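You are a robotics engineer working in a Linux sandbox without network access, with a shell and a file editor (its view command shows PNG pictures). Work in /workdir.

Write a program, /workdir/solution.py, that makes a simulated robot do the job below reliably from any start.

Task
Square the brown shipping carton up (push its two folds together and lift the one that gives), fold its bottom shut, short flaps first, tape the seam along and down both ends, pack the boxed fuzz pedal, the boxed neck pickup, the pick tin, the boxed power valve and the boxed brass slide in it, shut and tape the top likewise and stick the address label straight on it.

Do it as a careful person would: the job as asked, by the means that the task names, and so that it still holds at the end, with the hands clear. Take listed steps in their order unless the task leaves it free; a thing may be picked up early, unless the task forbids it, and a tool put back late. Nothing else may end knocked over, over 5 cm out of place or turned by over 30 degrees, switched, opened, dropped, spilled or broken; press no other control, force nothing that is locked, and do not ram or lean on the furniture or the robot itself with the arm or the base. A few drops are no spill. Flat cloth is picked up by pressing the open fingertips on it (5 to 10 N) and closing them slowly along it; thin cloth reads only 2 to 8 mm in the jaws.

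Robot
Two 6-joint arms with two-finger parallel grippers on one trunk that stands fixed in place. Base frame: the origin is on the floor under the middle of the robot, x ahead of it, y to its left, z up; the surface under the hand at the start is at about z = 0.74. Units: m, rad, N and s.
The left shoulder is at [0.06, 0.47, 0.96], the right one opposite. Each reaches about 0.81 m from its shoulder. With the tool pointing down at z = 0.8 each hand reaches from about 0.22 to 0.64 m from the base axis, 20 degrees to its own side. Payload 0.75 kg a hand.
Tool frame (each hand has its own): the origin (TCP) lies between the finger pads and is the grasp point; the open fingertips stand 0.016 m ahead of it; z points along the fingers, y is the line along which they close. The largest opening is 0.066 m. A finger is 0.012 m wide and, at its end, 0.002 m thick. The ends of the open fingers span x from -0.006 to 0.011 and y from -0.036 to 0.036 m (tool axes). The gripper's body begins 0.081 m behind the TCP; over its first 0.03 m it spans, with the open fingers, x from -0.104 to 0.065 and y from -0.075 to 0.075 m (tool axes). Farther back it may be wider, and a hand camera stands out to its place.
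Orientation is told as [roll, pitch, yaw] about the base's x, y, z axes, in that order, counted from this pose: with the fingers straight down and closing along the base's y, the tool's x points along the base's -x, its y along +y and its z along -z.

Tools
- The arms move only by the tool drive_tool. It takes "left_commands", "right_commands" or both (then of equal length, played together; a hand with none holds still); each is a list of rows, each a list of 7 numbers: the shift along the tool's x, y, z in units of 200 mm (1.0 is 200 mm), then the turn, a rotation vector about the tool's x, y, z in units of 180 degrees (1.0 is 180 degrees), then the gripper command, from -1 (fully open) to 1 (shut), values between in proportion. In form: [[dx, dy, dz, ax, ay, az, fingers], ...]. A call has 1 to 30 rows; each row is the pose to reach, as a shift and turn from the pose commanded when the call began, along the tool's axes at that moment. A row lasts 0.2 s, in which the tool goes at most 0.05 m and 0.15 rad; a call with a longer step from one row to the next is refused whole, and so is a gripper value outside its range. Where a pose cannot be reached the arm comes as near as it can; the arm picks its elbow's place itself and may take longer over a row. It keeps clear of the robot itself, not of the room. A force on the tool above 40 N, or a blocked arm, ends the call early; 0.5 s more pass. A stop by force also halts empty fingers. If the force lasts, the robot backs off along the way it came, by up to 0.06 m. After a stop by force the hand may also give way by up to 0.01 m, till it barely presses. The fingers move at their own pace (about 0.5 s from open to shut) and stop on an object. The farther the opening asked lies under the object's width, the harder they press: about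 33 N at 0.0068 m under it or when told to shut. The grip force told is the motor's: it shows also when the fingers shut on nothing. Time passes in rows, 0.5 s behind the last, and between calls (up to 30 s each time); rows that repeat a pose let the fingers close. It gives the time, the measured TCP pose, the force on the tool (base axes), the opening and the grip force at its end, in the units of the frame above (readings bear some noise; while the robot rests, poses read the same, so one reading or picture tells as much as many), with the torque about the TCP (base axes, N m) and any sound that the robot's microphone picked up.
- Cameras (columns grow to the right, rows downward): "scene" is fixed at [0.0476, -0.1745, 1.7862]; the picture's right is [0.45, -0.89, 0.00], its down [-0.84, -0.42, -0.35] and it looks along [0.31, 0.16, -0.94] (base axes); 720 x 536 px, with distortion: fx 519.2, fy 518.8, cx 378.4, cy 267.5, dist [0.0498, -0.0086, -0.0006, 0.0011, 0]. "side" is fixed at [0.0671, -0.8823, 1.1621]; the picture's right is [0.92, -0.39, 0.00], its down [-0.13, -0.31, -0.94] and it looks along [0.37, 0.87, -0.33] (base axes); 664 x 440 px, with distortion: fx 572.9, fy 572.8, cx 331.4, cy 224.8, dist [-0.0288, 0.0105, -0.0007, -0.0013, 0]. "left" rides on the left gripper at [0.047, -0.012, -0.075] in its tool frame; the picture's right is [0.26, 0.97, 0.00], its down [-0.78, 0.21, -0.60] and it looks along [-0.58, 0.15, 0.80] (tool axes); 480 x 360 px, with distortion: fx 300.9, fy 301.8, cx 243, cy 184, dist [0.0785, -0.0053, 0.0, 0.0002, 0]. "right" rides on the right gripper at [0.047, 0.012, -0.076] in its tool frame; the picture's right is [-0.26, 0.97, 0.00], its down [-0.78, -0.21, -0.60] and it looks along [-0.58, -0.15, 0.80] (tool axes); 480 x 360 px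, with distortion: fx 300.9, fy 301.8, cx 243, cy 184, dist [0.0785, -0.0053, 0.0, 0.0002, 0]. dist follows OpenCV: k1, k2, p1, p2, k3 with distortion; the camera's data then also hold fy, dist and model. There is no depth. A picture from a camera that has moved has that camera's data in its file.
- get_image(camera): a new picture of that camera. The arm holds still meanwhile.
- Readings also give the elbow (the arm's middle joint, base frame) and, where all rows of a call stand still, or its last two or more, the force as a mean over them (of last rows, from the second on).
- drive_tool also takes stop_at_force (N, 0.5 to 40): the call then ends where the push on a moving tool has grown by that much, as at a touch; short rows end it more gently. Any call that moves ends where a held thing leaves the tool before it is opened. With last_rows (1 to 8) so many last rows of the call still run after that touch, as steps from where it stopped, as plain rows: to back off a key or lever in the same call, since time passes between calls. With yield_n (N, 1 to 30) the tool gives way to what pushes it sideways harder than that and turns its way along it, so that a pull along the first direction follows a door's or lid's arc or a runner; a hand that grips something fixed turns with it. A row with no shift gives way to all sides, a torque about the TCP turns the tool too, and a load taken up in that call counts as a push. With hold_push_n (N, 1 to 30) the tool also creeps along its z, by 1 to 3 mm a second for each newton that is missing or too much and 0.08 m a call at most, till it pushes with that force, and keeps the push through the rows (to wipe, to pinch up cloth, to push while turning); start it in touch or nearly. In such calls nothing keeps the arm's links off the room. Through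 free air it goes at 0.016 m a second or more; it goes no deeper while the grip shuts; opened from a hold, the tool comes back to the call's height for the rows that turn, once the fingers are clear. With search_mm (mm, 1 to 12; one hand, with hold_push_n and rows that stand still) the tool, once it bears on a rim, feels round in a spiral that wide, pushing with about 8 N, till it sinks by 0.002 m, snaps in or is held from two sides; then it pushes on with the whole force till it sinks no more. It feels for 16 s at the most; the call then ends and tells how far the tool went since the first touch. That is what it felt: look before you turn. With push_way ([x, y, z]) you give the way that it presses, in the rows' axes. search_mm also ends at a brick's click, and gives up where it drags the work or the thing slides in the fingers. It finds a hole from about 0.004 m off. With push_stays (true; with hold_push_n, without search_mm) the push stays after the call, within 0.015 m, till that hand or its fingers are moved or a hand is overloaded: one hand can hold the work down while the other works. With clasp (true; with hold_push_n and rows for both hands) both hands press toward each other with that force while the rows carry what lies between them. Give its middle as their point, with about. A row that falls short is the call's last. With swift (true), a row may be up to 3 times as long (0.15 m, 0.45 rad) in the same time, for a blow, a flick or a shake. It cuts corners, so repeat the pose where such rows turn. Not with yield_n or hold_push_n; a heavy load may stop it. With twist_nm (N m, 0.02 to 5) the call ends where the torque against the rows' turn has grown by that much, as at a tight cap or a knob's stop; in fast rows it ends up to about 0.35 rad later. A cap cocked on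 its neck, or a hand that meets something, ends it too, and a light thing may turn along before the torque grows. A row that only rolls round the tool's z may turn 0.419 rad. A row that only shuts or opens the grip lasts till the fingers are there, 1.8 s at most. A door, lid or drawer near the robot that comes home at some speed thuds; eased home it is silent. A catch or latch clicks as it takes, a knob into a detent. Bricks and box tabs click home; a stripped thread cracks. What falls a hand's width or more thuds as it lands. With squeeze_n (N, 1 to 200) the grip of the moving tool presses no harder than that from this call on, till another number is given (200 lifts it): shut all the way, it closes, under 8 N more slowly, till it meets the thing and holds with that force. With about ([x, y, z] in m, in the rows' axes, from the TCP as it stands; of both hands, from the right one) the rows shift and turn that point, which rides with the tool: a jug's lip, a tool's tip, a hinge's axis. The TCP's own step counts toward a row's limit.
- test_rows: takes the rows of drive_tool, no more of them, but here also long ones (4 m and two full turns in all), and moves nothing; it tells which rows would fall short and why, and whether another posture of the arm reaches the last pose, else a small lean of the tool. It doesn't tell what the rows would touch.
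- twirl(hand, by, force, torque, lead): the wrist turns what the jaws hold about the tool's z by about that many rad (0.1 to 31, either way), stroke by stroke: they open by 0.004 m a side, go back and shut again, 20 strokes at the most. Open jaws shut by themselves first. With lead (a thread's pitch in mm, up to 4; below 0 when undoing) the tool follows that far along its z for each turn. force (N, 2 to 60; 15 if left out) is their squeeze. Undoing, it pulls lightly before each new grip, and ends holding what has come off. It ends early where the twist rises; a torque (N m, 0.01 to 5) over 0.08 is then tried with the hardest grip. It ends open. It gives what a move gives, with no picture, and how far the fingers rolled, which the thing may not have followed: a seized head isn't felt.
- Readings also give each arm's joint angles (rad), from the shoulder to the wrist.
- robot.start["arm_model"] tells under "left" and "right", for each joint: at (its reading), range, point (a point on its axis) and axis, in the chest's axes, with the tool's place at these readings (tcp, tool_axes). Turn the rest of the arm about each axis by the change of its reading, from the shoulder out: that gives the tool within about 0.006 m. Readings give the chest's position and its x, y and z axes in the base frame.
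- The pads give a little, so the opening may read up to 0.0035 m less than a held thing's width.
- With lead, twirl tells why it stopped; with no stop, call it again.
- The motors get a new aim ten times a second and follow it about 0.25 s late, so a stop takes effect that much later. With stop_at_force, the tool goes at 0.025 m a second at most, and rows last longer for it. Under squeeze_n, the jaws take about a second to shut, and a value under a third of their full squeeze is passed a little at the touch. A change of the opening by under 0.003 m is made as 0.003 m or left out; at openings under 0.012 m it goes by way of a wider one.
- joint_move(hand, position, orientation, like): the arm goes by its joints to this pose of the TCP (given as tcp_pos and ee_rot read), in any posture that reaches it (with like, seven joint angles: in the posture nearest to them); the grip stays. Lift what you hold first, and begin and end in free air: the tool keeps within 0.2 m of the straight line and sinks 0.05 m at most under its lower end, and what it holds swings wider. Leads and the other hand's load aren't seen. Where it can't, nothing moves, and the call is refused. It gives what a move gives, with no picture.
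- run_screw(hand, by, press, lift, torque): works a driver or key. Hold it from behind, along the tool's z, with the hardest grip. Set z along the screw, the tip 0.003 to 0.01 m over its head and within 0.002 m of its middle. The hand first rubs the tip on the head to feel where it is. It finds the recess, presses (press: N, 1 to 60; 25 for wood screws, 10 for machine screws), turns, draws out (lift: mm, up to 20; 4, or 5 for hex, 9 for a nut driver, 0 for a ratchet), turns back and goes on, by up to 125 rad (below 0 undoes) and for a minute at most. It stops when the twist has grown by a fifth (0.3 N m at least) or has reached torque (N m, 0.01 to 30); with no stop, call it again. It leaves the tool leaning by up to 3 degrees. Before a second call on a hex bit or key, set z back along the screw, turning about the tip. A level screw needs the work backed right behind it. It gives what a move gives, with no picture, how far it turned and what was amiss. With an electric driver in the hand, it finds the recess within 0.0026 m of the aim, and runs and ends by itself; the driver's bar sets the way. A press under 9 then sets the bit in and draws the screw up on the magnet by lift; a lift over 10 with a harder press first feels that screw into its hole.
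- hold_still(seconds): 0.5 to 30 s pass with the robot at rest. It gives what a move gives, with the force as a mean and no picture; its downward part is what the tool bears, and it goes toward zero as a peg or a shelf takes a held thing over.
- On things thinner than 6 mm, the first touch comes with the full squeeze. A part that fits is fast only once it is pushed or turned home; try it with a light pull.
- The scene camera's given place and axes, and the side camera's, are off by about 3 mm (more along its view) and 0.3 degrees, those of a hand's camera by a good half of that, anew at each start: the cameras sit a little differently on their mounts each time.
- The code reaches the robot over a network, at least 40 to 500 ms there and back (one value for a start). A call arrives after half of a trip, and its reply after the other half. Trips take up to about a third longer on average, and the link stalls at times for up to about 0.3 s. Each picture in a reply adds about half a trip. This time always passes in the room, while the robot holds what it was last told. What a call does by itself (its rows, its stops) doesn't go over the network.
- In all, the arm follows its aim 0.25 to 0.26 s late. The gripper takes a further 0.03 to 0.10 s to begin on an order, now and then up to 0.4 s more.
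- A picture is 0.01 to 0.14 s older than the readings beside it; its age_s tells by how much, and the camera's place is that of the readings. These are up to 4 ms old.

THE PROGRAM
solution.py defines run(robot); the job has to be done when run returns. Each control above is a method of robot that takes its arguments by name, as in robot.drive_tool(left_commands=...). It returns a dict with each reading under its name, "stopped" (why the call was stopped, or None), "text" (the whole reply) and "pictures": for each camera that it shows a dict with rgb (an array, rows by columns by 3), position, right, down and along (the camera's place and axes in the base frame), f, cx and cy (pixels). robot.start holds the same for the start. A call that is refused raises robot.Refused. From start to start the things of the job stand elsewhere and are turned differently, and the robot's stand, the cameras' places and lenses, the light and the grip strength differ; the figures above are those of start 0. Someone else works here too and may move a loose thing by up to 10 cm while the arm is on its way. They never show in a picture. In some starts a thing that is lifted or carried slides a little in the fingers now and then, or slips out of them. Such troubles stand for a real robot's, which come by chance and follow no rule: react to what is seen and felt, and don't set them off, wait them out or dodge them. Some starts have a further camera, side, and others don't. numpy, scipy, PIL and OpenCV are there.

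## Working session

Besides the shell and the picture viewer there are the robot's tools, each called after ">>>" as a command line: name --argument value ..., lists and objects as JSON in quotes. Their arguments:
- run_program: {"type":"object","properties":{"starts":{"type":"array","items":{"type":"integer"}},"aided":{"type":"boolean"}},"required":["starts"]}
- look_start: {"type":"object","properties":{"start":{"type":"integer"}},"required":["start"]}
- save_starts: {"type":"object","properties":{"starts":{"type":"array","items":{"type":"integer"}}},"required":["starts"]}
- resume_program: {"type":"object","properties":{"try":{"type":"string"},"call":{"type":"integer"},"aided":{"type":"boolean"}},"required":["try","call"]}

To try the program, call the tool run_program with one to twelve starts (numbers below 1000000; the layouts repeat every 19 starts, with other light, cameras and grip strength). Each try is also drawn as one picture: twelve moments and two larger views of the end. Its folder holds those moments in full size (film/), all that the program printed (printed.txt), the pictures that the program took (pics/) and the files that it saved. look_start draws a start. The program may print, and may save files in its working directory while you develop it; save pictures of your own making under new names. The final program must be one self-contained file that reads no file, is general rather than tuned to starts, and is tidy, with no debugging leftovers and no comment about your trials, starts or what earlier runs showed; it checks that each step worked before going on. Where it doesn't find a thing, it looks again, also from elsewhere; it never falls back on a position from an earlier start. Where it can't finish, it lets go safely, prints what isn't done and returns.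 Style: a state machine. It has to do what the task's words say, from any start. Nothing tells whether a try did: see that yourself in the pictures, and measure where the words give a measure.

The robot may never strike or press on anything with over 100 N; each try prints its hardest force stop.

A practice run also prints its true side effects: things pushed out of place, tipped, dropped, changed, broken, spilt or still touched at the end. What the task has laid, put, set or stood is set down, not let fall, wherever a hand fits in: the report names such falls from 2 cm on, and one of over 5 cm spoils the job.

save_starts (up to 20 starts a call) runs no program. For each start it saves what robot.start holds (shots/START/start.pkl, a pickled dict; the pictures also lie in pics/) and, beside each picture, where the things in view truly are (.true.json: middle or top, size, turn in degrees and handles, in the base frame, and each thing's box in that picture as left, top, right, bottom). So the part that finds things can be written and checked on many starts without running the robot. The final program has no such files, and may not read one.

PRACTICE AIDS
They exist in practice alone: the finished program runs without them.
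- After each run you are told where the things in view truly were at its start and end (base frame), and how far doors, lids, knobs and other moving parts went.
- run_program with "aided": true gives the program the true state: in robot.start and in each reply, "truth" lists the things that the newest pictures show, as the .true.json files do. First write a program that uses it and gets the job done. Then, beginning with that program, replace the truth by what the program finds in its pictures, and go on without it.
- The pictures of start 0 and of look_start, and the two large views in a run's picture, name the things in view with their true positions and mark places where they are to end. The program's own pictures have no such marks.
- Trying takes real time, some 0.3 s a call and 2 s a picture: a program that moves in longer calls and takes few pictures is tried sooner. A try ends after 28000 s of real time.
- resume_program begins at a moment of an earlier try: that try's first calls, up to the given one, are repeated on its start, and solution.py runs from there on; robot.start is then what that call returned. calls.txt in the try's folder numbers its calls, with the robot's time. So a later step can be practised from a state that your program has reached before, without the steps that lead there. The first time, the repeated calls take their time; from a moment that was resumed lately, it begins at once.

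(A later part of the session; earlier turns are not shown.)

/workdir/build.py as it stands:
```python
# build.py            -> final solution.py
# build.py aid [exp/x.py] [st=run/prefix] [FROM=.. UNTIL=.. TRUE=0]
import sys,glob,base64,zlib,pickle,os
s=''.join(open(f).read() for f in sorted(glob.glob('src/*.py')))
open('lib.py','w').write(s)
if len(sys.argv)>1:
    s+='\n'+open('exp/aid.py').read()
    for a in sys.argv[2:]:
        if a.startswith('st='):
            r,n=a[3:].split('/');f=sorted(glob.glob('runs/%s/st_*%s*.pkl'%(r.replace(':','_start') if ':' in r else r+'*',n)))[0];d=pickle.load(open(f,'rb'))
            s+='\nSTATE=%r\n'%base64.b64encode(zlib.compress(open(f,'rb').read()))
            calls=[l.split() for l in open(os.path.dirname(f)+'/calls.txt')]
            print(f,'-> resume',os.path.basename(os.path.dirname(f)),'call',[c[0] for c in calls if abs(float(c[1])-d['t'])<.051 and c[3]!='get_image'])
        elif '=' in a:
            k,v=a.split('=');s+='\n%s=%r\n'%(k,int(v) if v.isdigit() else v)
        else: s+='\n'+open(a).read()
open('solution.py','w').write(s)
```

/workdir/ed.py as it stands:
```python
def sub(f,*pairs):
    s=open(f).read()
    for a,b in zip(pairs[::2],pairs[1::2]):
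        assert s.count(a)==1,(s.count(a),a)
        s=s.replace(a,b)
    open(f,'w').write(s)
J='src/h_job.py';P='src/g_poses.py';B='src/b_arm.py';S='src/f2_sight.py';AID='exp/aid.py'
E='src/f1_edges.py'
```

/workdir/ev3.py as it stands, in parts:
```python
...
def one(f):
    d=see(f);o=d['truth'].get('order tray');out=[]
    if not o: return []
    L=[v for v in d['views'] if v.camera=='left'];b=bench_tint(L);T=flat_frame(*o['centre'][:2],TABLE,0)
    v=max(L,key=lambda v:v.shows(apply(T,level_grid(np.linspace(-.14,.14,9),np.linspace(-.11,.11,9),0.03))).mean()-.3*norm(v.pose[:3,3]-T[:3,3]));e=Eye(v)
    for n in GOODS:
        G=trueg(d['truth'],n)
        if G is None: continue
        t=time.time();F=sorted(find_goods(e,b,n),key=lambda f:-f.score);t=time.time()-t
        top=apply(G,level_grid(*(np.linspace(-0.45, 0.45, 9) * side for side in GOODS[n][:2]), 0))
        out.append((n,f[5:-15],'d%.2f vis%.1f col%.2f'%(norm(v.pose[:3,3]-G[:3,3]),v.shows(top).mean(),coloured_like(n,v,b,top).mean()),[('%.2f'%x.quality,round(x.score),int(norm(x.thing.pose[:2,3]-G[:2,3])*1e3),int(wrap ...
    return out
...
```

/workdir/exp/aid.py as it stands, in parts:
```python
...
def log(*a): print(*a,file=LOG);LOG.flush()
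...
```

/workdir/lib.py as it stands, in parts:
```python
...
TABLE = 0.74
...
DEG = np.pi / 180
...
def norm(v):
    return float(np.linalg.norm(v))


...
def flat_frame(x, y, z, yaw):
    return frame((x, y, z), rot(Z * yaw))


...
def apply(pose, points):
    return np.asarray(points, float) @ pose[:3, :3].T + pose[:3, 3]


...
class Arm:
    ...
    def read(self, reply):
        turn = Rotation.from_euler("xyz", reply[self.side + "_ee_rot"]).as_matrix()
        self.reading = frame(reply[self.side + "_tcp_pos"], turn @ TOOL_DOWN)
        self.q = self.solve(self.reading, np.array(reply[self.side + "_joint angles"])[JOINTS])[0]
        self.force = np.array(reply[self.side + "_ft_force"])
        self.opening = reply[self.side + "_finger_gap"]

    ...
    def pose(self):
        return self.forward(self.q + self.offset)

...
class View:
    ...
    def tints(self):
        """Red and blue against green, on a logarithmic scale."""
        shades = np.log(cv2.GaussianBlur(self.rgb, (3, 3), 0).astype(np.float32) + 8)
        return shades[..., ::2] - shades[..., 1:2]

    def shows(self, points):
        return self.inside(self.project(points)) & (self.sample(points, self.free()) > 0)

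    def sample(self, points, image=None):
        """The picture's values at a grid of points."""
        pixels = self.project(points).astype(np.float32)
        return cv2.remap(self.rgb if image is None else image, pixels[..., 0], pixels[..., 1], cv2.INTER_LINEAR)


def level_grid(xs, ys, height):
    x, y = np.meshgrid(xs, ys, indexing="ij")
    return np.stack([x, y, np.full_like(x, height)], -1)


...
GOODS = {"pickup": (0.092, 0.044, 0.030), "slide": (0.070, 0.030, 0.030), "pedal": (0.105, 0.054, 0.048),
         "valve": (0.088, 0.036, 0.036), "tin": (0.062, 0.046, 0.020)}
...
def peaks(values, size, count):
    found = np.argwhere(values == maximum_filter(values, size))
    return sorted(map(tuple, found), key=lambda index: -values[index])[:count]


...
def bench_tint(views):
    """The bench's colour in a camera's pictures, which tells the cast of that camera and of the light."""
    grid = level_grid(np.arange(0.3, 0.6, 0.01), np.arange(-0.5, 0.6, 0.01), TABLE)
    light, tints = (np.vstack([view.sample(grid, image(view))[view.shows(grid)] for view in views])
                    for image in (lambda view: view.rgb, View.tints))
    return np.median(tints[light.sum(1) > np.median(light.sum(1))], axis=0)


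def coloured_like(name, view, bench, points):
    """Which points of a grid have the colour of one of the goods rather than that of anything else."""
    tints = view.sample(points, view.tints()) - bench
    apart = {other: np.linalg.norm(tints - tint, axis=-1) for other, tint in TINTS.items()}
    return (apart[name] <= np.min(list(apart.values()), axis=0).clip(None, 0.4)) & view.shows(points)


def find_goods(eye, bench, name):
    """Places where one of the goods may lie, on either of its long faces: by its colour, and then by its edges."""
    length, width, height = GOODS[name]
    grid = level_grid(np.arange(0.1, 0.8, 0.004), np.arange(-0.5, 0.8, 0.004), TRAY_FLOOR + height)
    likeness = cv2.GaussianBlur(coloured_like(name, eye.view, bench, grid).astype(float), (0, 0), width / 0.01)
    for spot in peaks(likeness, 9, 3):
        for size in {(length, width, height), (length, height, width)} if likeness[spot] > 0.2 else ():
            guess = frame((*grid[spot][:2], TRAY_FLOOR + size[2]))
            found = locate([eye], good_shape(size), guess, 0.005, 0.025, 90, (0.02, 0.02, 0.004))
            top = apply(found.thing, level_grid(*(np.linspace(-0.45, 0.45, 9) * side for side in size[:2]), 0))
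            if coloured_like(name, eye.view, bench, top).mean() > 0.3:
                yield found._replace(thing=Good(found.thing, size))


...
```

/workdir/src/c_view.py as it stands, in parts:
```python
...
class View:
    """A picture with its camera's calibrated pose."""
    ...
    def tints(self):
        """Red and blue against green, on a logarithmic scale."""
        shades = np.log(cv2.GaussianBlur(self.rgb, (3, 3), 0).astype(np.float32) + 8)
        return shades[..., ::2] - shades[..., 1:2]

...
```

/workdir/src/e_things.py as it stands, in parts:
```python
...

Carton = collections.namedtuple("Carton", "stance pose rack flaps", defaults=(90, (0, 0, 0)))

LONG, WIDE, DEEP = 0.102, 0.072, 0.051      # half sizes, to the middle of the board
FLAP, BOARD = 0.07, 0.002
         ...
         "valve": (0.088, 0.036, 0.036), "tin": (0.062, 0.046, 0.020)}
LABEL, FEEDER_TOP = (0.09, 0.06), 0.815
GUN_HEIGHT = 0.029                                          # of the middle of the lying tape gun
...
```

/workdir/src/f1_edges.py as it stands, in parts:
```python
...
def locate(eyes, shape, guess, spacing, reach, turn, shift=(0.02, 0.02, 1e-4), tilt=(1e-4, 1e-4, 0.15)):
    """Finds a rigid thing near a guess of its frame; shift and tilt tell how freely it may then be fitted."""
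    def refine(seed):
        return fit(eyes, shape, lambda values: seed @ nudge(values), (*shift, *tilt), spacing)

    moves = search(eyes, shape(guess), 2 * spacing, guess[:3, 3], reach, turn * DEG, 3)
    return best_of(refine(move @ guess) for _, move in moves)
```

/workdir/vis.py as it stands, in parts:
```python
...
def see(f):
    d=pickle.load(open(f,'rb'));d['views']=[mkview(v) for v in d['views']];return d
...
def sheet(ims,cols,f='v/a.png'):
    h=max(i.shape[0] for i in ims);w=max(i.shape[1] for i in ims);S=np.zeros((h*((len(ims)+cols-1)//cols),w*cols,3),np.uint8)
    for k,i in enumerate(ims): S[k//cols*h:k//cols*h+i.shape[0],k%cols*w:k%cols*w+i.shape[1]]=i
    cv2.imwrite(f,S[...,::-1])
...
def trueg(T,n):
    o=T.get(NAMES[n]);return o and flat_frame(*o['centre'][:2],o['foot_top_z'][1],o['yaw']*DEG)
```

```bash
cd /workdir; cat ed.py; python3 - <<'E'
from ed import *
sub('src/e_things.py','''LABEL, FEEDER_TOP''','''# Colours against the bench's: red and blue over green, on a logarithmic scale.
TINTS = {"pickup": (-0.28, 0.55), "slide": (0.01, 0.72), "pedal": (0.68, 0.27), "valve": (-0.1, -0.46),
         "tin": (-0.53, 0.17), "tray": (-0.18, 0.32), "bench": (0, 0)}
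TRAY_FLOOR = TABLE + 0.004
LABEL, FEEDER_TOP''','''defaults=(90, (0, 0, 0)))
''','''defaults=(90, (0, 0, 0)))
Good = collections.namedtuple("Good", "pose size")
''')
sub('src/f1_edges.py','turn * DEG, 3)','turn * DEG, 5)')
E
python3 build.py;export OMP_NUM_THREADS=1; python3 ev3.py 090,078
```

```text
def sub(f,*pairs):
    s=open(f).read()
    for a,b in zip(pairs[::2],pairs[1::2]):
        assert s.count(a)==1,(s.count(a),a)
        s=s.replace(a,b)
    open(f,'w').write(s)
J='src/h_job.py';P='src/g_poses.py';B='src/b_arm.py';S='src/f2_sight.py';AID='exp/aid.py'
E='src/f1_edges.py'
pedal 078_start1 d0.44 vis1.0 col0.67 [(0.60 76 0 0 ) (0.59 73 2 -1 side)] 0.3
pedal 078_start13 d0.43 vis1.0 col0.65 [(0.37 27 28 3 ) (0.36 24 24 1 side)] 0.3
pedal 078_start16 d0.40 vis0.8 col0.32 [(0.44 37 17 2 side) (0.41 33 12 1 )] 0.3
pedal 078_start17 d0.50 vis1.0 col0.33 [(0.36 24 68 1 ) (0.32 17 84 82 side)] 0.3
pedal 078_start2 d0.36 vis0.9 col0.48 [(0.40 27 19 1 ) (0.38 26 17 1 side)] 0.3
pedal 078_start4 d0.47 vis1.0 col0.52 [(0.48 51 9 0 side) (0.41 36 61 0 )] 0.3
pedal 078_start5 d0.40 vis0.8 col0.32 [(0.40 31 24 0 side) (0.34 21 19 -1 )] 0.3
pedal 078_start9 d0.36 vis1.0 col0.64 [(0.54 64 6 0 ) (0.54 64 6 0 )] 0.5
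pedal 090_start19 d0.38 vis1.0 col0.63 [(0.53 60 4 0 side) (0.37 27 28 -2 )] 0.3
pedal 090_start22 d0.45 vis1.0 col0.44 [(0.61 77 4 -1 ) (0.55 65 7 -1 side)] 0.3
pedal 090_start26 d0.44 vis1.0 col0.62 [(0.60 75 8 -1 ) (0.54 63 6 0 side)] 0.3
pedal 090_start29 d0.47 vis1.0 col0.44 [(0.36 25 60 11 ) (0.34 22 66 11 side)] 0.3
pedal 090_start31 d0.36 vis1.0 col0.72 [(0.57 69 6 0 ) (0.52 58 2 0 side)] 0.5
pedal 090_start33 d0.45 vis1.0 col0.56 [(0.56 67 6 -1 ) (0.48 51 3 -1 side)] 0.3
pedal 090_start34 d0.36 vis1.0 col0.40 [(0.42 37 22 0 side) (0.42 36 21 -1 )] 0.3
pedal 090_start37 d0.50 vis1.0 col0.43 [(0.37 27 72 2 ) (0.33 20 46 0 side)] 0.3
pickup 078_start1 d0.39 vis1.0 col0.30 [(0.41 28 11 0 side)] 0.6
pickup 078_start13 d0.40 vis1.0 col0.22 [] 0.6
pickup 078_start16 d0.36 vis1.0 col0.27 [(0.32 13 31 0 side)] 0.6
pickup 078_start17 d0.48 vis1.0 col0.10 [(0.44 33 227 -86 side) (0.41 28 228 -89 side)] 0.2
pickup 078_start2 d0.34 vis1.0 col0.26 [(0.45 30 428 -32 side) (0.34 17 292 -89 )] 0.3
pickup 078_start4 d0.41 vis1.0 col0.21 [] 0.4
pickup 078_start5 d0.37 vis1.0 col0.19 [(0.34 17 31 0 side) (0.27 3 273 66 )] 0.6
pickup 078_start9 d0.34 vis1.0 col0.35 [(0.38 24 278 -83 ) (0.36 20 290 89 side)] 0.4
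pickup 090_start19 d0.36 vis0.8 col0.22 [(0.42 30 286 -88 side) (0.38 23 234 -84 side)] 0.6
pickup 090_start22 d0.40 vis1.0 col0.22 [(0.41 30 194 89 ) (0.37 22 21 -1 side)] 0.5
pickup 090_start26 d0.39 vis1.0 col0.32 [(0.43 33 253 -87 ) (0.35 19 187 -84 )] 0.6
pickup 090_start29 d0.42 vis1.0 col0.20 [(0.43 29 161 -81 side) (0.41 27 223 -88 )] 0.6
pickup 090_start31 d0.35 vis1.0 col0.38 [(0.43 32 292 -85 side) (0.45 29 459 -30 side)] 0.4
pickup 090_start33 d0.40 vis1.0 col0.31 [(0.42 27 172 -83 side) (0.35 18 167 -81 )] 0.5
pickup 090_start34 d0.35 vis1.0 col0.16 [(0.41 25 423 -29 side) (0.39 24 245 -77 side)] 0.3
pickup 090_start37 d0.48 vis1.0 col0.17 [(0.45 35 228 -86 side) (0.44 28 341 -30 side)] 0.3
slide 078_start1 d0.39 vis0.2 col0.23 [] 0.2
slide 078_start13 d0.45 vis1.0 col0.83 [(0.56 42 0 1 ) (0.56 41 0 1 )] 0.2
slide 078_start16 d0.29 vis1.0 col0.65 [(0.57 32 2 0 )] 0.2
slide 078_start17 d0.39 vis1.0 col0.53 [(0.57 43 1 1 )] 0.1
slide 078_start2 d0.29 vis1.0 col0.78 [(0.50 34 3 0 )] 0.1
slide 078_start4 d0.39 vis1.0 col0.60 [(0.53 38 2 0 )] 0.2
slide 078_start5 d0.30 vis1.0 col0.47 [(0.53 37 2 0 )] 0.2
slide 078_start9 d0.30 vis0.9 col0.64 [(0.54 33 6 1 )] 0.2
slide 090_start19 d0.31 vis1.0 col0.72 [(0.56 41 5 0 )] 0.2
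slide 090_start22 d0.34 vis1.0 col0.51 [(0.60 47 3 0 )] 0.2
slide 090_start26 d0.33 vis0.7 col0.23 [(0.56 16 7 0 )] 0.2
slide 090_start29 d0.35 vis1.0 col0.53 [(0.57 43 3 1 )] 0.2
slide 090_start31 d0.30 vis1.0 col0.80 [(0.57 38 5 0 ) (0.57 38 5 0 )] 0.3
slide 090_start33 d0.33 vis1.0 col0.62 [(0.57 43 7 1 )] 0.2
slide 090_start34 d0.29 vis0.9 col0.54 [(0.53 31 3 0 )] 0.1
slide 090_start37 d0.39 vis1.0 col0.58 [(0.58 44 8 0 )] 0.1
tin 078_start1 d0.35 vis1.0 col0.74 [(0.52 35 4 0 ) (0.30 7 4 -1 side)] 0.2
tin 078_start13 d0.38 vis1.0 col0.79 [(0.63 38 4 0 ) (0.42 15 32 0 side)] 0.2
tin 078_start16 d0.34 vis0.7 col0.38 [(0.56 19 3 0 ) (0.40 16 15 0 side)] 0.2
tin 078_start17 d0.47 vis1.0 col0.60 [(0.54 37 2 -1 )] 0.2
tin 078_start2 d0.33 vis0.6 col0.17 [] 0.3
tin 078_start4 d0.36 vis1.0 col0.56 [(0.47 28 0 -1 )] 0.2
tin 078_start5 d0.35 vis1.0 col0.44 [(0.44 25 2 -2 ) (0.32 10 14 2 side)] 0.2
tin 078_start9 d0.33 vis0.9 col0.56 [(0.42 18 6 -2 ) (0.38 12 9 -1 side)] 0.2
tin 090_start19 d0.35 vis0.1 col0.01 [] 0.1
tin 090_start22 d0.36 vis1.0 col0.46 [(0.46 27 4 0 ) (0.36 14 21 2 side)] 0.2
tin 090_start26 d0.34 vis1.0 col0.68 [(0.48 30 8 0 )] 0.2
tin 090_start29 d0.39 vis1.0 col0.53 [(0.43 23 8 0 )] 0.3
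tin 090_start31 d0.35 vis0.0 col0.00 [] 0.1
tin 090_start33 d0.36 vis1.0 col0.62 [(0.42 22 7 0 ) (0.33 10 14 2 side)] 0.2
tin 090_start34 d0.35 vis0.5 col0.21 [] 0.3
tin 090_start37 d0.46 vis1.0 col0.62 [(0.56 39 9 0 )] 0.2
valve 078_start1 d0.47 vis1.0 col1.00 [(0.57 53 2 0 )] 0.2
valve 078_start13 d0.49 vis1.0 col1.00 [(0.50 43 3 2 )] 0.2
valve 078_start16 d0.36 vis1.0 col0.79 [(0.60 59 2 0 )] 0.2
valve 078_start17 d0.44 vis1.0 col0.74 [(0.56 52 3 0 ) (0.17 -11 451 -82 )] 0.2
valve 078_start2 d0.34 vis1.0 col0.86 [(0.59 54 4 1 )] 0.2
valve 078_start4 d0.49 vis1.0 col0.86 [(0.43 32 5 0 ) (0.27 4 323 88 )] 0.3
valve 078_start5 d0.36 vis1.0 col0.84 [(0.49 41 6 0 )] 0.2
valve 078_start9 d0.35 vis1.0 col0.89 [(0.61 51 4 0 )] 0.2
valve 090_start19 d0.35 vis1.0 col0.91 [(0.60 60 4 0 )] 0.2
valve 090_start22 d0.42 vis1.0 col0.81 [(0.64 66 6 0 )] 0.2
valve 090_start26 d0.42 vis1.0 col0.86 [(0.62 58 6 0 )] 0.2
valve 090_start29 d0.43 vis1.0 col0.95 [(0.61 60 5 1 )] 0.2
valve 090_start31 d0.32 vis1.0 col0.91 [(0.60 58 4 0 ) (0.26 3 625 86 )] 0.2
valve 090_start33 d0.42 vis1.0 col0.96 [(0.55 51 3 0 )] 0.2
valve 090_start34 d0.32 vis0.9 col0.60 [(0.57 45 4 0 ) (0.33 10 569 53 )] 0.2
valve 090_start37 d0.44 vis1.0 col0.53 [(0.59 58 9 0 ) (0.19 -8 450 -83 )] 0.2
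```

```bash
cd /workdir; cat > v/t.py <<'E'
from vis import *
ims=[];cl=[]
COL=dict(pickup=(0,0,255),slide=(200,0,255),pedal=(255,0,0),valve=(255,255,0),tin=(0,255,0))
for r in ('078_start13','078_start16','078_start2','090_start34','090_start37'):
    d=see('runs/%s/see_survey.pkl'%r);o=d['truth'].get('order tray')
    L=[v for v in d['views'] if v.camera=='left'];b=bench_tint(L);T=flat_frame(*o['centre'][:2],TABLE,0)
    v=max(L,key=lambda v:v.shows(apply(T,level_grid(np.linspace(-.14,.14,9),np.linspace(-.11,.11,9),0.03))).mean()-.3*norm(v.pose[:3,3]-T[:3,3]))
    g=apply(T,level_grid(np.linspace(.22,-.16,290),np.linspace(.2,-.15,265),.035));ims.append(v.sample(g));c=np.zeros_like(ims[-1])
    for n in GOODS: c[coloured_like(n,v,b,g)]=COL[n]
    cl.append(c)
    for n in('pickup','pedal'):
        top=apply(trueg(d['truth'],n),level_grid(*(np.linspace(-0.45, 0.45, 21) * side for side in GOODS[n][:2]), 0));t=(v.sample(top,v.tints())-b).reshape(-1,2);print(r,n,b,np.percentile(t,[10,50,90],axis=0).T.round(2).ravel(),np.percentile(v.sample(top).mean(-1),[10,50]))
sheet(ims+cl,5)
E
python3 v/t.py
```

```text
078_start13 pickup [ 0.172 -0.326] [-0.28 -0.17 -0.12  0.05  0.23  0.52] [59.667 83.   ]
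078_start13 pedal [ 0.172 -0.326] [0.09 0.41 0.71 0.23 0.25 0.27] [ 95.    102.333]
078_start16 pickup [ 0.169 -0.313] [-0.27 -0.19 -0.15  0.1   0.27  0.5 ] [ 86.    101.333]
078_start16 pedal [ 0.169 -0.313] [0.04 0.35 0.63 0.23 0.27 0.28] [127.667 137.   ]
078_start2 pickup [ 0.106 -0.328] [-0.27 -0.15 -0.08  0.03  0.24  0.51] [75.667 99.667]
078_start2 pedal [ 0.106 -0.328] [0.03 0.33 0.66 0.22 0.28 0.29] [106.333 127.333]
090_start34 pickup [ 0.069 -0.31 ] [-0.27 -0.18 -0.14  0.09  0.25  0.51] [ 92.    120.333]
090_start34 pedal [ 0.069 -0.31 ] [0.   0.26 0.54 0.27 0.29 0.32] [138.    157.667]
090_start37 pickup [ 0.114 -0.314] [-0.27 -0.18 -0.09  0.14  0.27  0.49] [26.333 99.333]
090_start37 pedal [ 0.114 -0.314] [0.01 0.22 0.58 0.06 0.26 0.28] [133. 152.]
```

View /workdir/v/a.png

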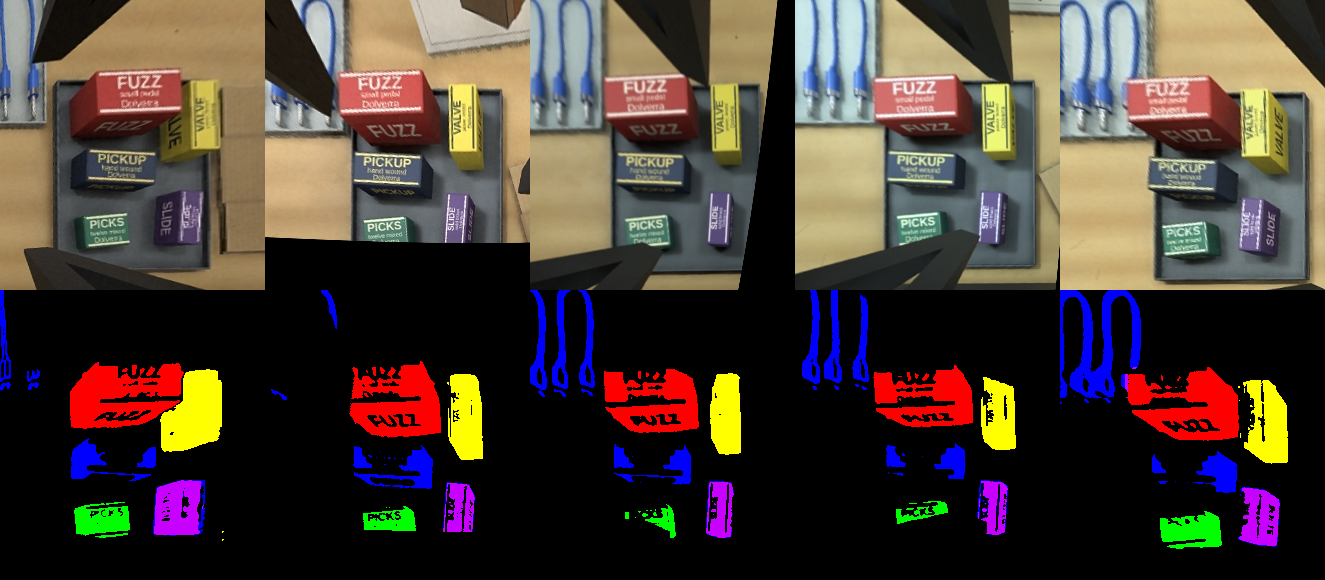

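```bash
cd /workdir; python3 - <<'E'
from ed import *
sub('src/c_view.py','''        """Red and blue against green, on a logarithmic scale."""
        shades = np.log(cv2.GaussianBlur(self.rgb, (3, 3), 0).astype(np.float32) + 8)''','''        """Red and blue against green, on a logarithmic scale, with light lettering taken out."""
        shades = np.log(cv2.erode(cv2.GaussianBlur(self.rgb, (3, 3), 0), np.ones((4, 4))).astype(np.float32) + 8)''')
sub(S,'0.005, 0.025, 90, (0.02, 0.02, 0.004))','0.005, 0.045, 90, (0.02, 0.02, 0.004))')
E
python3 build.py; cat > v/t2.py <<'E'
from vis import *
R=collections.defaultdict(list)
for f in glob.glob('runs/0[79]*/see_survey.pkl'):
    d=see(f);o=d['truth'].get('order tray')
    if not o: continue
    L=[v for v in d['views'] if v.camera=='left'];b=bench_tint(L);T=flat_frame(*o['centre'][:2],TABLE,0)
    v=max(L,key=lambda v:v.shows(apply(T,level_grid(np.linspace(-.14,.14,9),np.linspace(-.11,.11,9),0.03))).mean()-.3*norm(v.pose[:3,3]-T[:3,3]))
    for n in GOODS:
        if trueg(d['truth'],n) is None: continue
        top=apply(trueg(d['truth'],n),level_grid(*(np.linspace(-0.45, 0.45, 21) * side for side in GOODS[n][:2]), 0));t=(v.sample(top,v.tints())-b)[v.shows(top)]
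        if len(t)>300: R[n].append(np.percentile(t,[20,50,80],axis=0).T.ravel())
    for n,g in(('tray',apply(T,level_grid(np.linspace(-.12,-.02,21),np.linspace(-.1,-.08,9),.004))),('lead',apply(T,level_grid(np.linspace(.1,.2,41),np.linspace(.14,.29,41),.004)))):
        t=(v.sample(g,v.tints())-b)[v.shows(g)]
        if len(t)>100: R[n].append(np.percentile(t,[20,50,80] if n=='tray' else [5,50,95],axis=0).T.ravel())
for n,r in R.items(): print(n,np.mean(r,0).round(2),np.std(r,0).round(2))
E
python3 v/t2.py
```

```text
pickup [-0.27 -0.22 -0.16  0.19  0.34  0.46] [0.02 0.02 0.02 0.03 0.04 0.03]
slide [-0.06 -0.    0.02  0.56  0.66  0.72] [0.04 0.02 0.02 0.05 0.04 0.03]
pedal [0.31 0.51 0.64 0.24 0.26 0.27] [0.13 0.1  0.09 0.04 0.02 0.02]
valve [-0.12 -0.11 -0.09 -0.48 -0.41 -0.32] [0.02 0.02 0.02 0.08 0.08 0.08]
tray [-0.2  -0.18 -0.16  0.37  0.4   0.43] [0.03 0.08 0.09 0.05 0.11 0.14]
lead [-0.55 -0.27 -0.12  0.31  0.48  0.85] [0.02 0.04 0.19 0.01 0.08 0.02]
tin [-0.57 -0.49 -0.36  0.15  0.17  0.2 ] [0.05 0.05 0.04 0.02 0.02 0.04]
```

```bash
cd /workdir; python3 - <<'E'
from ed import *
sub('src/c_view.py','''        """Red and blue against green, on a logarithmic scale, with light lettering taken out."""
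        shades = np.log(cv2.erode(cv2.GaussianBlur(self.rgb, (3, 3), 0), np.ones((4, 4))).astype(np.float32) + 8)
        return shades[..., ::2] - shades[..., 1:2]''','''        """Red and blue against green, and with less weight green against the picture's light parts (logarithms)."""
        red, green, blue = cv2.split(np.log(cv2.GaussianBlur(self.rgb, (3, 3), 0).astype(np.float32) + 8))
        return np.dstack([red - green, blue - green, (green - np.percentile(green, 85)) / 4])''')
sub('src/e_things.py','''TINTS = {"pickup": (-0.28, 0.55), "slide": (0.01, 0.72), "pedal": (0.68, 0.27), "valve": (-0.1, -0.46),
         "tin": (-0.53, 0.17), "tray": (-0.18, 0.32), "bench": (0, 0)}''','''TINTS = {"pickup": (-0.27, 0.52, -0.27), "slide": (0.01, 0.7, -0.22), "pedal": (0.6, 0.27, -0.2),
         "valve": (-0.1, -0.46, 0), "tin": (-0.53, 0.17, -0.13), "tray": (-0.18, 0.32, -0.2),
         "lead": (-0.4, 0.65, -0.1), "mat": (-0.18, 0.36, 0), "bench": (0, 0, 0)}''','''# Colours against the bench's: red and blue over green, on a logarithmic scale.''','''# Colours as View.tints tells them, less the bench's.''')
sub(S,'''peaks(likeness, 9, 3)''','''peaks(likeness, 9, 4)''','> 0.2 else','> 0.1 else','.mean() > 0.3:','.mean() > 0.12:')
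s=open('v/t2.py').read().replace('[20,50,80],axis=0).T.ravel())\n    for n,g','[10,50],axis=0).T.ravel())\n    for n,g');open('v/t2.py','w').write(s)
E
python3 build.py; python3 v/t2.py; python3 ev3.py 090,078 | grep "pedal\|pickup"
```

```text
pickup [-0.27 -0.17  0.07  0.25 -0.18 -0.08] [0.02 0.01 0.03 0.03 0.06 0.02]
slide [-0.11 -0.04  0.45  0.58 -0.17 -0.09] [0.03 0.02 0.03 0.03 0.04 0.03]
pedal [ 0.06  0.34  0.21  0.26 -0.16 -0.07] [0.03 0.08 0.06 0.02 0.04 0.03]
valve [-0.12 -0.11 -0.48 -0.37 -0.03  0.05] [0.02 0.02 0.08 0.07 0.03 0.01]
tray [-0.21 -0.18 -0.16  0.36  0.39  0.42 -0.15 -0.11 -0.09] [0.03 0.07 0.09 0.03 0.08 0.13 0.04 0.02 0.02]
lead [-0.52 -0.22 -0.11  0.31  0.36  0.86 -0.17 -0.02  0.06] [0.04 0.01 0.18 0.01 0.03 0.03 0.03 0.03 0.01]
tin [-0.55 -0.38  0.15  0.18 -0.09 -0.01] [0.05 0.02 0.02 0.02 0.04 0.02]
pedal 078_start1 d0.44 vis1.0 col0.70 [(0.60 76 0 0 ) (0.59 73 2 -1 side)] 0.3
pedal 078_start13 d0.43 vis1.0 col0.70 [(0.58 72 2 0 ) (0.54 62 5 0 side)] 0.3
pedal 078_start16 d0.40 vis0.8 col0.36 [(0.55 55 1 0 ) (0.47 40 15 1 side)] 0.3
pedal 078_start17 d0.50 vis1.0 col0.35 [(0.50 55 3 0 ) (0.45 45 20 0 side)] 0.3
pedal 078_start2 d0.36 vis0.9 col0.52 [(0.53 54 5 0 ) (0.50 49 7 0 side)] 0.3
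pedal 078_start4 d0.47 vis1.0 col0.53 [(0.55 65 0 -1 ) (0.48 50 8 0 side)] 0.3
pedal 078_start5 d0.40 vis0.8 col0.37 [(0.48 44 3 0 ) (0.43 35 21 0 side)] 0.3
pedal 078_start9 d0.36 vis1.0 col0.67 [(0.54 64 6 0 ) (0.54 64 6 0 )] 0.5
pedal 090_start19 d0.38 vis1.0 col0.67 [(0.55 66 6 0 ) (0.53 60 4 0 side)] 0.3
pedal 090_start22 d0.45 vis1.0 col0.53 [(0.61 77 3 -1 ) (0.55 65 6 -1 side)] 0.3
pedal 090_start26 d0.44 vis1.0 col0.73 [(0.60 75 8 0 ) (0.55 64 6 0 side)] 0.2
pedal 090_start29 d0.47 vis1.0 col0.51 [(0.57 68 5 0 ) (0.51 56 10 0 side)] 0.3
pedal 090_start31 d0.36 vis1.0 col0.65 [(0.57 69 6 0 ) (0.52 58 2 0 side)] 0.3
pedal 090_start33 d0.45 vis1.0 col0.58 [(0.56 66 7 0 ) (0.48 51 3 -1 side)] 0.3
pedal 090_start34 d0.36 vis1.0 col0.46 [(0.54 63 2 0 ) (0.49 51 8 0 side)] 0.4
pedal 090_start37 d0.50 vis1.0 col0.46 [(0.53 61 9 0 ) (0.46 47 24 0 side)] 0.3
pickup 078_start1 d0.39 vis1.0 col0.36 [(0.55 53 0 0 ) (0.55 53 0 0 )] 0.5
pickup 078_start13 d0.40 vis1.0 col0.22 [(0.55 54 2 0 ) (0.55 54 2 0 )] 0.5
pickup 078_start16 d0.36 vis1.0 col0.27 [(0.54 51 1 0 ) (0.54 51 1 0 )] 0.9
pickup 078_start17 d0.48 vis1.0 col0.02 [(0.43 27 328 -30 side) (0.31 11 58 0 side)] 0.4
pickup 078_start2 d0.34 vis1.0 col0.26 [(0.50 45 4 0 ) (0.44 29 417 -32 side)] 0.8
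pickup 078_start4 d0.41 vis1.0 col0.21 [(0.52 47 4 0 ) (0.52 47 4 0 )] 0.5
pickup 078_start5 d0.37 vis1.0 col0.15 [(0.48 41 4 0 ) (0.48 41 4 0 )] 0.7
pickup 078_start9 d0.34 vis1.0 col0.33 [(0.46 35 5 0 ) (0.46 35 5 0 )] 0.8
pickup 090_start19 d0.36 vis0.8 col0.22 [(0.57 39 5 0 ) (0.57 39 5 0 )] 0.6
pickup 090_start22 d0.40 vis1.0 col0.23 [(0.58 59 6 0 ) (0.36 20 21 -1 side)] 0.4
pickup 090_start26 d0.39 vis1.0 col0.33 [(0.54 51 6 0 ) (0.54 51 6 0 )] 0.7
pickup 090_start29 d0.42 vis1.0 col0.19 [(0.57 56 7 0 ) (0.56 56 7 0 )] 0.7
pickup 090_start31 d0.35 vis1.0 col0.42 [(0.45 30 444 -29 side) (0.35 16 367 2 )] 0.6
pickup 090_start33 d0.40 vis1.0 col0.31 [(0.55 53 4 0 ) (0.55 53 4 0 )] 0.9
pickup 090_start34 d0.35 vis1.0 col0.15 [(0.55 53 3 0 ) (0.55 53 3 0 )] 1.0
pickup 090_start37 d0.48 vis1.0 col0.17 [(0.54 52 8 0 ) (0.54 52 9 0 )] 0.6
```

```bash
cd /workdir; python3 - <<'E'
from ed import *
sub('src/e_things.py','''(-0.27, 0.52, -0.27), "slide": (0.01, 0.7, -0.22), "pedal": (0.6, 0.27, -0.2)''','''(-0.26, 0.48, -0.2), "slide": (-0.01, 0.68, -0.16), "pedal": (0.55, 0.27, -0.14)''','''(-0.53, 0.17, -0.13), "tray": (-0.18, 0.32, -0.2)''','''(-0.52, 0.17, -0.08), "tray": (-0.18, 0.35, -0.12)''','(-0.4, 0.65, -0.1)','(-0.42, 0.68, -0.1)')
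sub(S,'''def find_goods(eye, bench, name):''','def find_goods(eye, bench, name, middle):','''    grid = level_grid(np.arange(0.1, 0.8, 0.004), np.arange(-0.5, 0.8, 0.004), TRAY_FLOOR + height)
''','''    grid = level_grid(*(np.arange(-0.16, 0.16, 0.004) + at for at in middle[:2]), TRAY_FLOOR + height)
''','peaks(likeness, 9, 4)','peaks(likeness, 9, 6)','> 0.1 else','> 0.05 else','.mean() > 0.12:','.mean() > 0.1:')
sub('ev3.py','find_goods(e,b,n)','find_goods(e,b,n,T[:3,3])','key=lambda f:-f.score);','key=lambda f:-f.quality);F=[x for k,x in enumerate(F) if k==0 or norm(x.thing.pose[:2,3]-F[0].thing.pose[:2,3])>.02];')
E
python3 build.py; python3 ev3.py 090,078 | cut -d' ' -f1,2,5- | sed 's/_start/:/' | paste - - | cut -c1-170
```

```text
pedal 078:1 col0.73 [(0.60 76 0 0 )] 0.2	pedal 078:13 col0.72 [(0.58 72 2 0 )] 0.2
pedal 078:16 col0.38 [(0.55 55 1 0 )] 0.3	pedal 078:17 col0.38 [(0.50 55 3 0 ) (0.45 44 20 0 side)] 0.3
pedal 078:2 col0.57 [(0.53 54 5 0 )] 0.3	pedal 078:4 col0.60 [(0.55 65 0 -1 )] 0.2
pedal 078:5 col0.42 [(0.48 44 3 0 )] 0.3	pedal 078:9 col0.75 [(0.54 64 6 0 )] 0.3
pedal 090:19 col0.68 [(0.56 66 6 0 )] 0.3	pedal 090:22 col0.53 [(0.61 77 3 -1 )] 0.3
pedal 090:26 col0.72 [(0.60 75 8 0 )] 0.3	pedal 090:29 col0.58 [(0.57 68 5 0 )] 0.3
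pedal 090:31 col0.69 [(0.57 69 6 0 )] 0.3	pedal 090:33 col0.63 [(0.56 67 7 0 )] 0.3
pedal 090:34 col0.49 [(0.54 63 2 0 )] 0.3	pedal 090:37 col0.48 [(0.53 61 9 0 ) (0.47 48 24 0 side)] 0.3
pickup 078:1 col0.40 [(0.55 53 0 0 )] 0.7	pickup 078:13 col0.23 [(0.55 54 2 0 ) (0.46 37 117 -84 side)] 0.9
pickup 078:16 col0.31 [(0.54 51 1 0 )] 0.8	pickup 078:17 col0.09 [(0.53 50 2 0 ) (0.47 40 124 3 )] 1.2
pickup 078:2 col0.30 [(0.50 45 4 0 ) (0.36 19 23 0 side)] 1.4	pickup 078:4 col0.21 [(0.52 47 4 0 ) (0.35 18 51 0 side)] 0.7
pickup 078:5 col0.22 [(0.48 41 4 0 ) (0.34 17 31 0 side)] 1.0	pickup 078:9 col0.35 [(0.46 34 5 0 ) (0.33 13 122 3 side)] 1.0
pickup 090:19 col0.25 [(0.57 39 5 0 )] 1.2	pickup 090:22 col0.25 [(0.58 59 5 0 ) (0.38 24 154 -81 )] 1.3
pickup 090:26 col0.35 [(0.54 51 6 0 ) (0.42 29 180 -84 side)] 0.9	pickup 090:29 col0.20 [(0.56 55 7 0 ) (0.43 29 164 -81 side)] 0.7
pickup 090:31 col0.44 [(0.56 55 6 0 )] 0.9	pickup 090:33 col0.32 [(0.55 53 4 0 ) (0.41 27 174 -83 side)] 1.3
pickup 090:34 col0.16 [(0.55 53 3 0 )] 1.0	pickup 090:37 col0.17 [(0.54 52 9 0 ) (0.35 18 189 -89 side)] 0.6
slide 078:1 col0.23 [(0.35 7 8 -21 )] 0.1	slide 078:13 col0.83 [(0.56 42 0 1 )] 0.1
slide 078:16 col0.68 [(0.58 33 2 0 )] 0.1	slide 078:17 col0.48 [(0.57 43 1 1 )] 0.2
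slide 078:2 col0.74 [(0.50 34 3 0 )] 0.2	slide 078:4 col0.63 [(0.53 38 1 0 )] 0.2
slide 078:5 col0.46 [(0.53 37 2 0 )] 0.1	slide 078:9 col0.59 [(0.54 34 6 1 )] 0.1
slide 090:19 col0.73 [(0.56 42 5 0 )] 0.2	slide 090:22 col0.52 [(0.60 47 3 0 )] 0.1
slide 090:26 col0.26 [(0.41 12 25 0 )] 0.1	slide 090:29 col0.54 [(0.57 43 3 1 )] 0.2
slide 090:31 col0.80 [(0.57 38 5 0 )] 0.1	slide 090:33 col0.56 [(0.58 44 8 1 )] 0.1
slide 090:34 col0.52 [(0.53 31 3 0 )] 0.1	slide 090:37 col0.56 [(0.58 44 8 0 )] 0.2
tin 078:1 col0.77 [(0.52 35 4 0 ) (0.32 9 52 -4 side)] 0.2	tin 078:13 col0.86 [(0.63 39 4 0 ) (0.42 15 32 0 side)] 0.2
tin 078:16 col0.41 [(0.56 19 3 0 )] 0.2	tin 078:17 col0.62 [(0.54 37 2 -1 ) (0.49 30 31 83 side)] 0.2
tin 078:2 col0.19 [(0.40 14 7 -2 side)] 0.2	tin 078:4 col0.57 [(0.47 28 0 -1 )] 0.2
tin 078:5 col0.46 [(0.44 25 2 -2 )] 0.2	tin 078:9 col0.57 [(0.33 9 34 -4 ) (0.28 4 14 -5 side)] 0.2
tin 090:19 col0.01 [] 0.2	tin 090:22 col0.46 [(0.47 29 3 0 )] 0.2
tin 090:26 col0.70 [(0.48 30 8 0 )] 0.2	tin 090:29 col0.58 [(0.46 26 5 0 )] 0.2
tin 090:31 col0.00 [] 0.0	tin 090:33 col0.64 [(0.43 23 7 0 )] 0.2
tin 090:34 col0.23 [(0.61 19 5 0 )] 0.2	tin 090:37 col0.63 [(0.56 39 9 0 )] 0.2
valve 078:1 col1.00 [(0.57 53 2 0 )] 0.1	valve 078:13 col1.00 [(0.50 42 3 2 )] 0.1
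valve 078:16 col0.79 [(0.60 59 2 0 )] 0.1	valve 078:17 col0.74 [(0.56 52 2 0 )] 0.1
valve 078:2 col0.86 [(0.59 54 4 1 )] 0.1	valve 078:4 col0.86 [(0.43 32 5 0 )] 0.1
valve 078:5 col0.84 [(0.49 42 6 0 )] 0.1	valve 078:9 col0.89 [(0.61 51 4 0 )] 0.1
valve 090:19 col0.91 [(0.60 59 4 0 )] 0.1	valve 090:22 col0.81 [(0.64 66 5 0 )] 0.1
valve 090:26 col0.86 [(0.62 58 6 0 )] 0.1	valve 090:29 col0.95 [(0.61 60 5 1 )] 0.1
valve 090:31 col0.91 [(0.60 58 4 0 )] 0.1	valve 090:33 col0.96 [(0.55 51 3 0 )] 0.1
valve 090:34 col0.60 [(0.57 45 4 0 )] 0.1	valve 090:37 col0.53 [(0.60 58 9 0 )] 0.1
```

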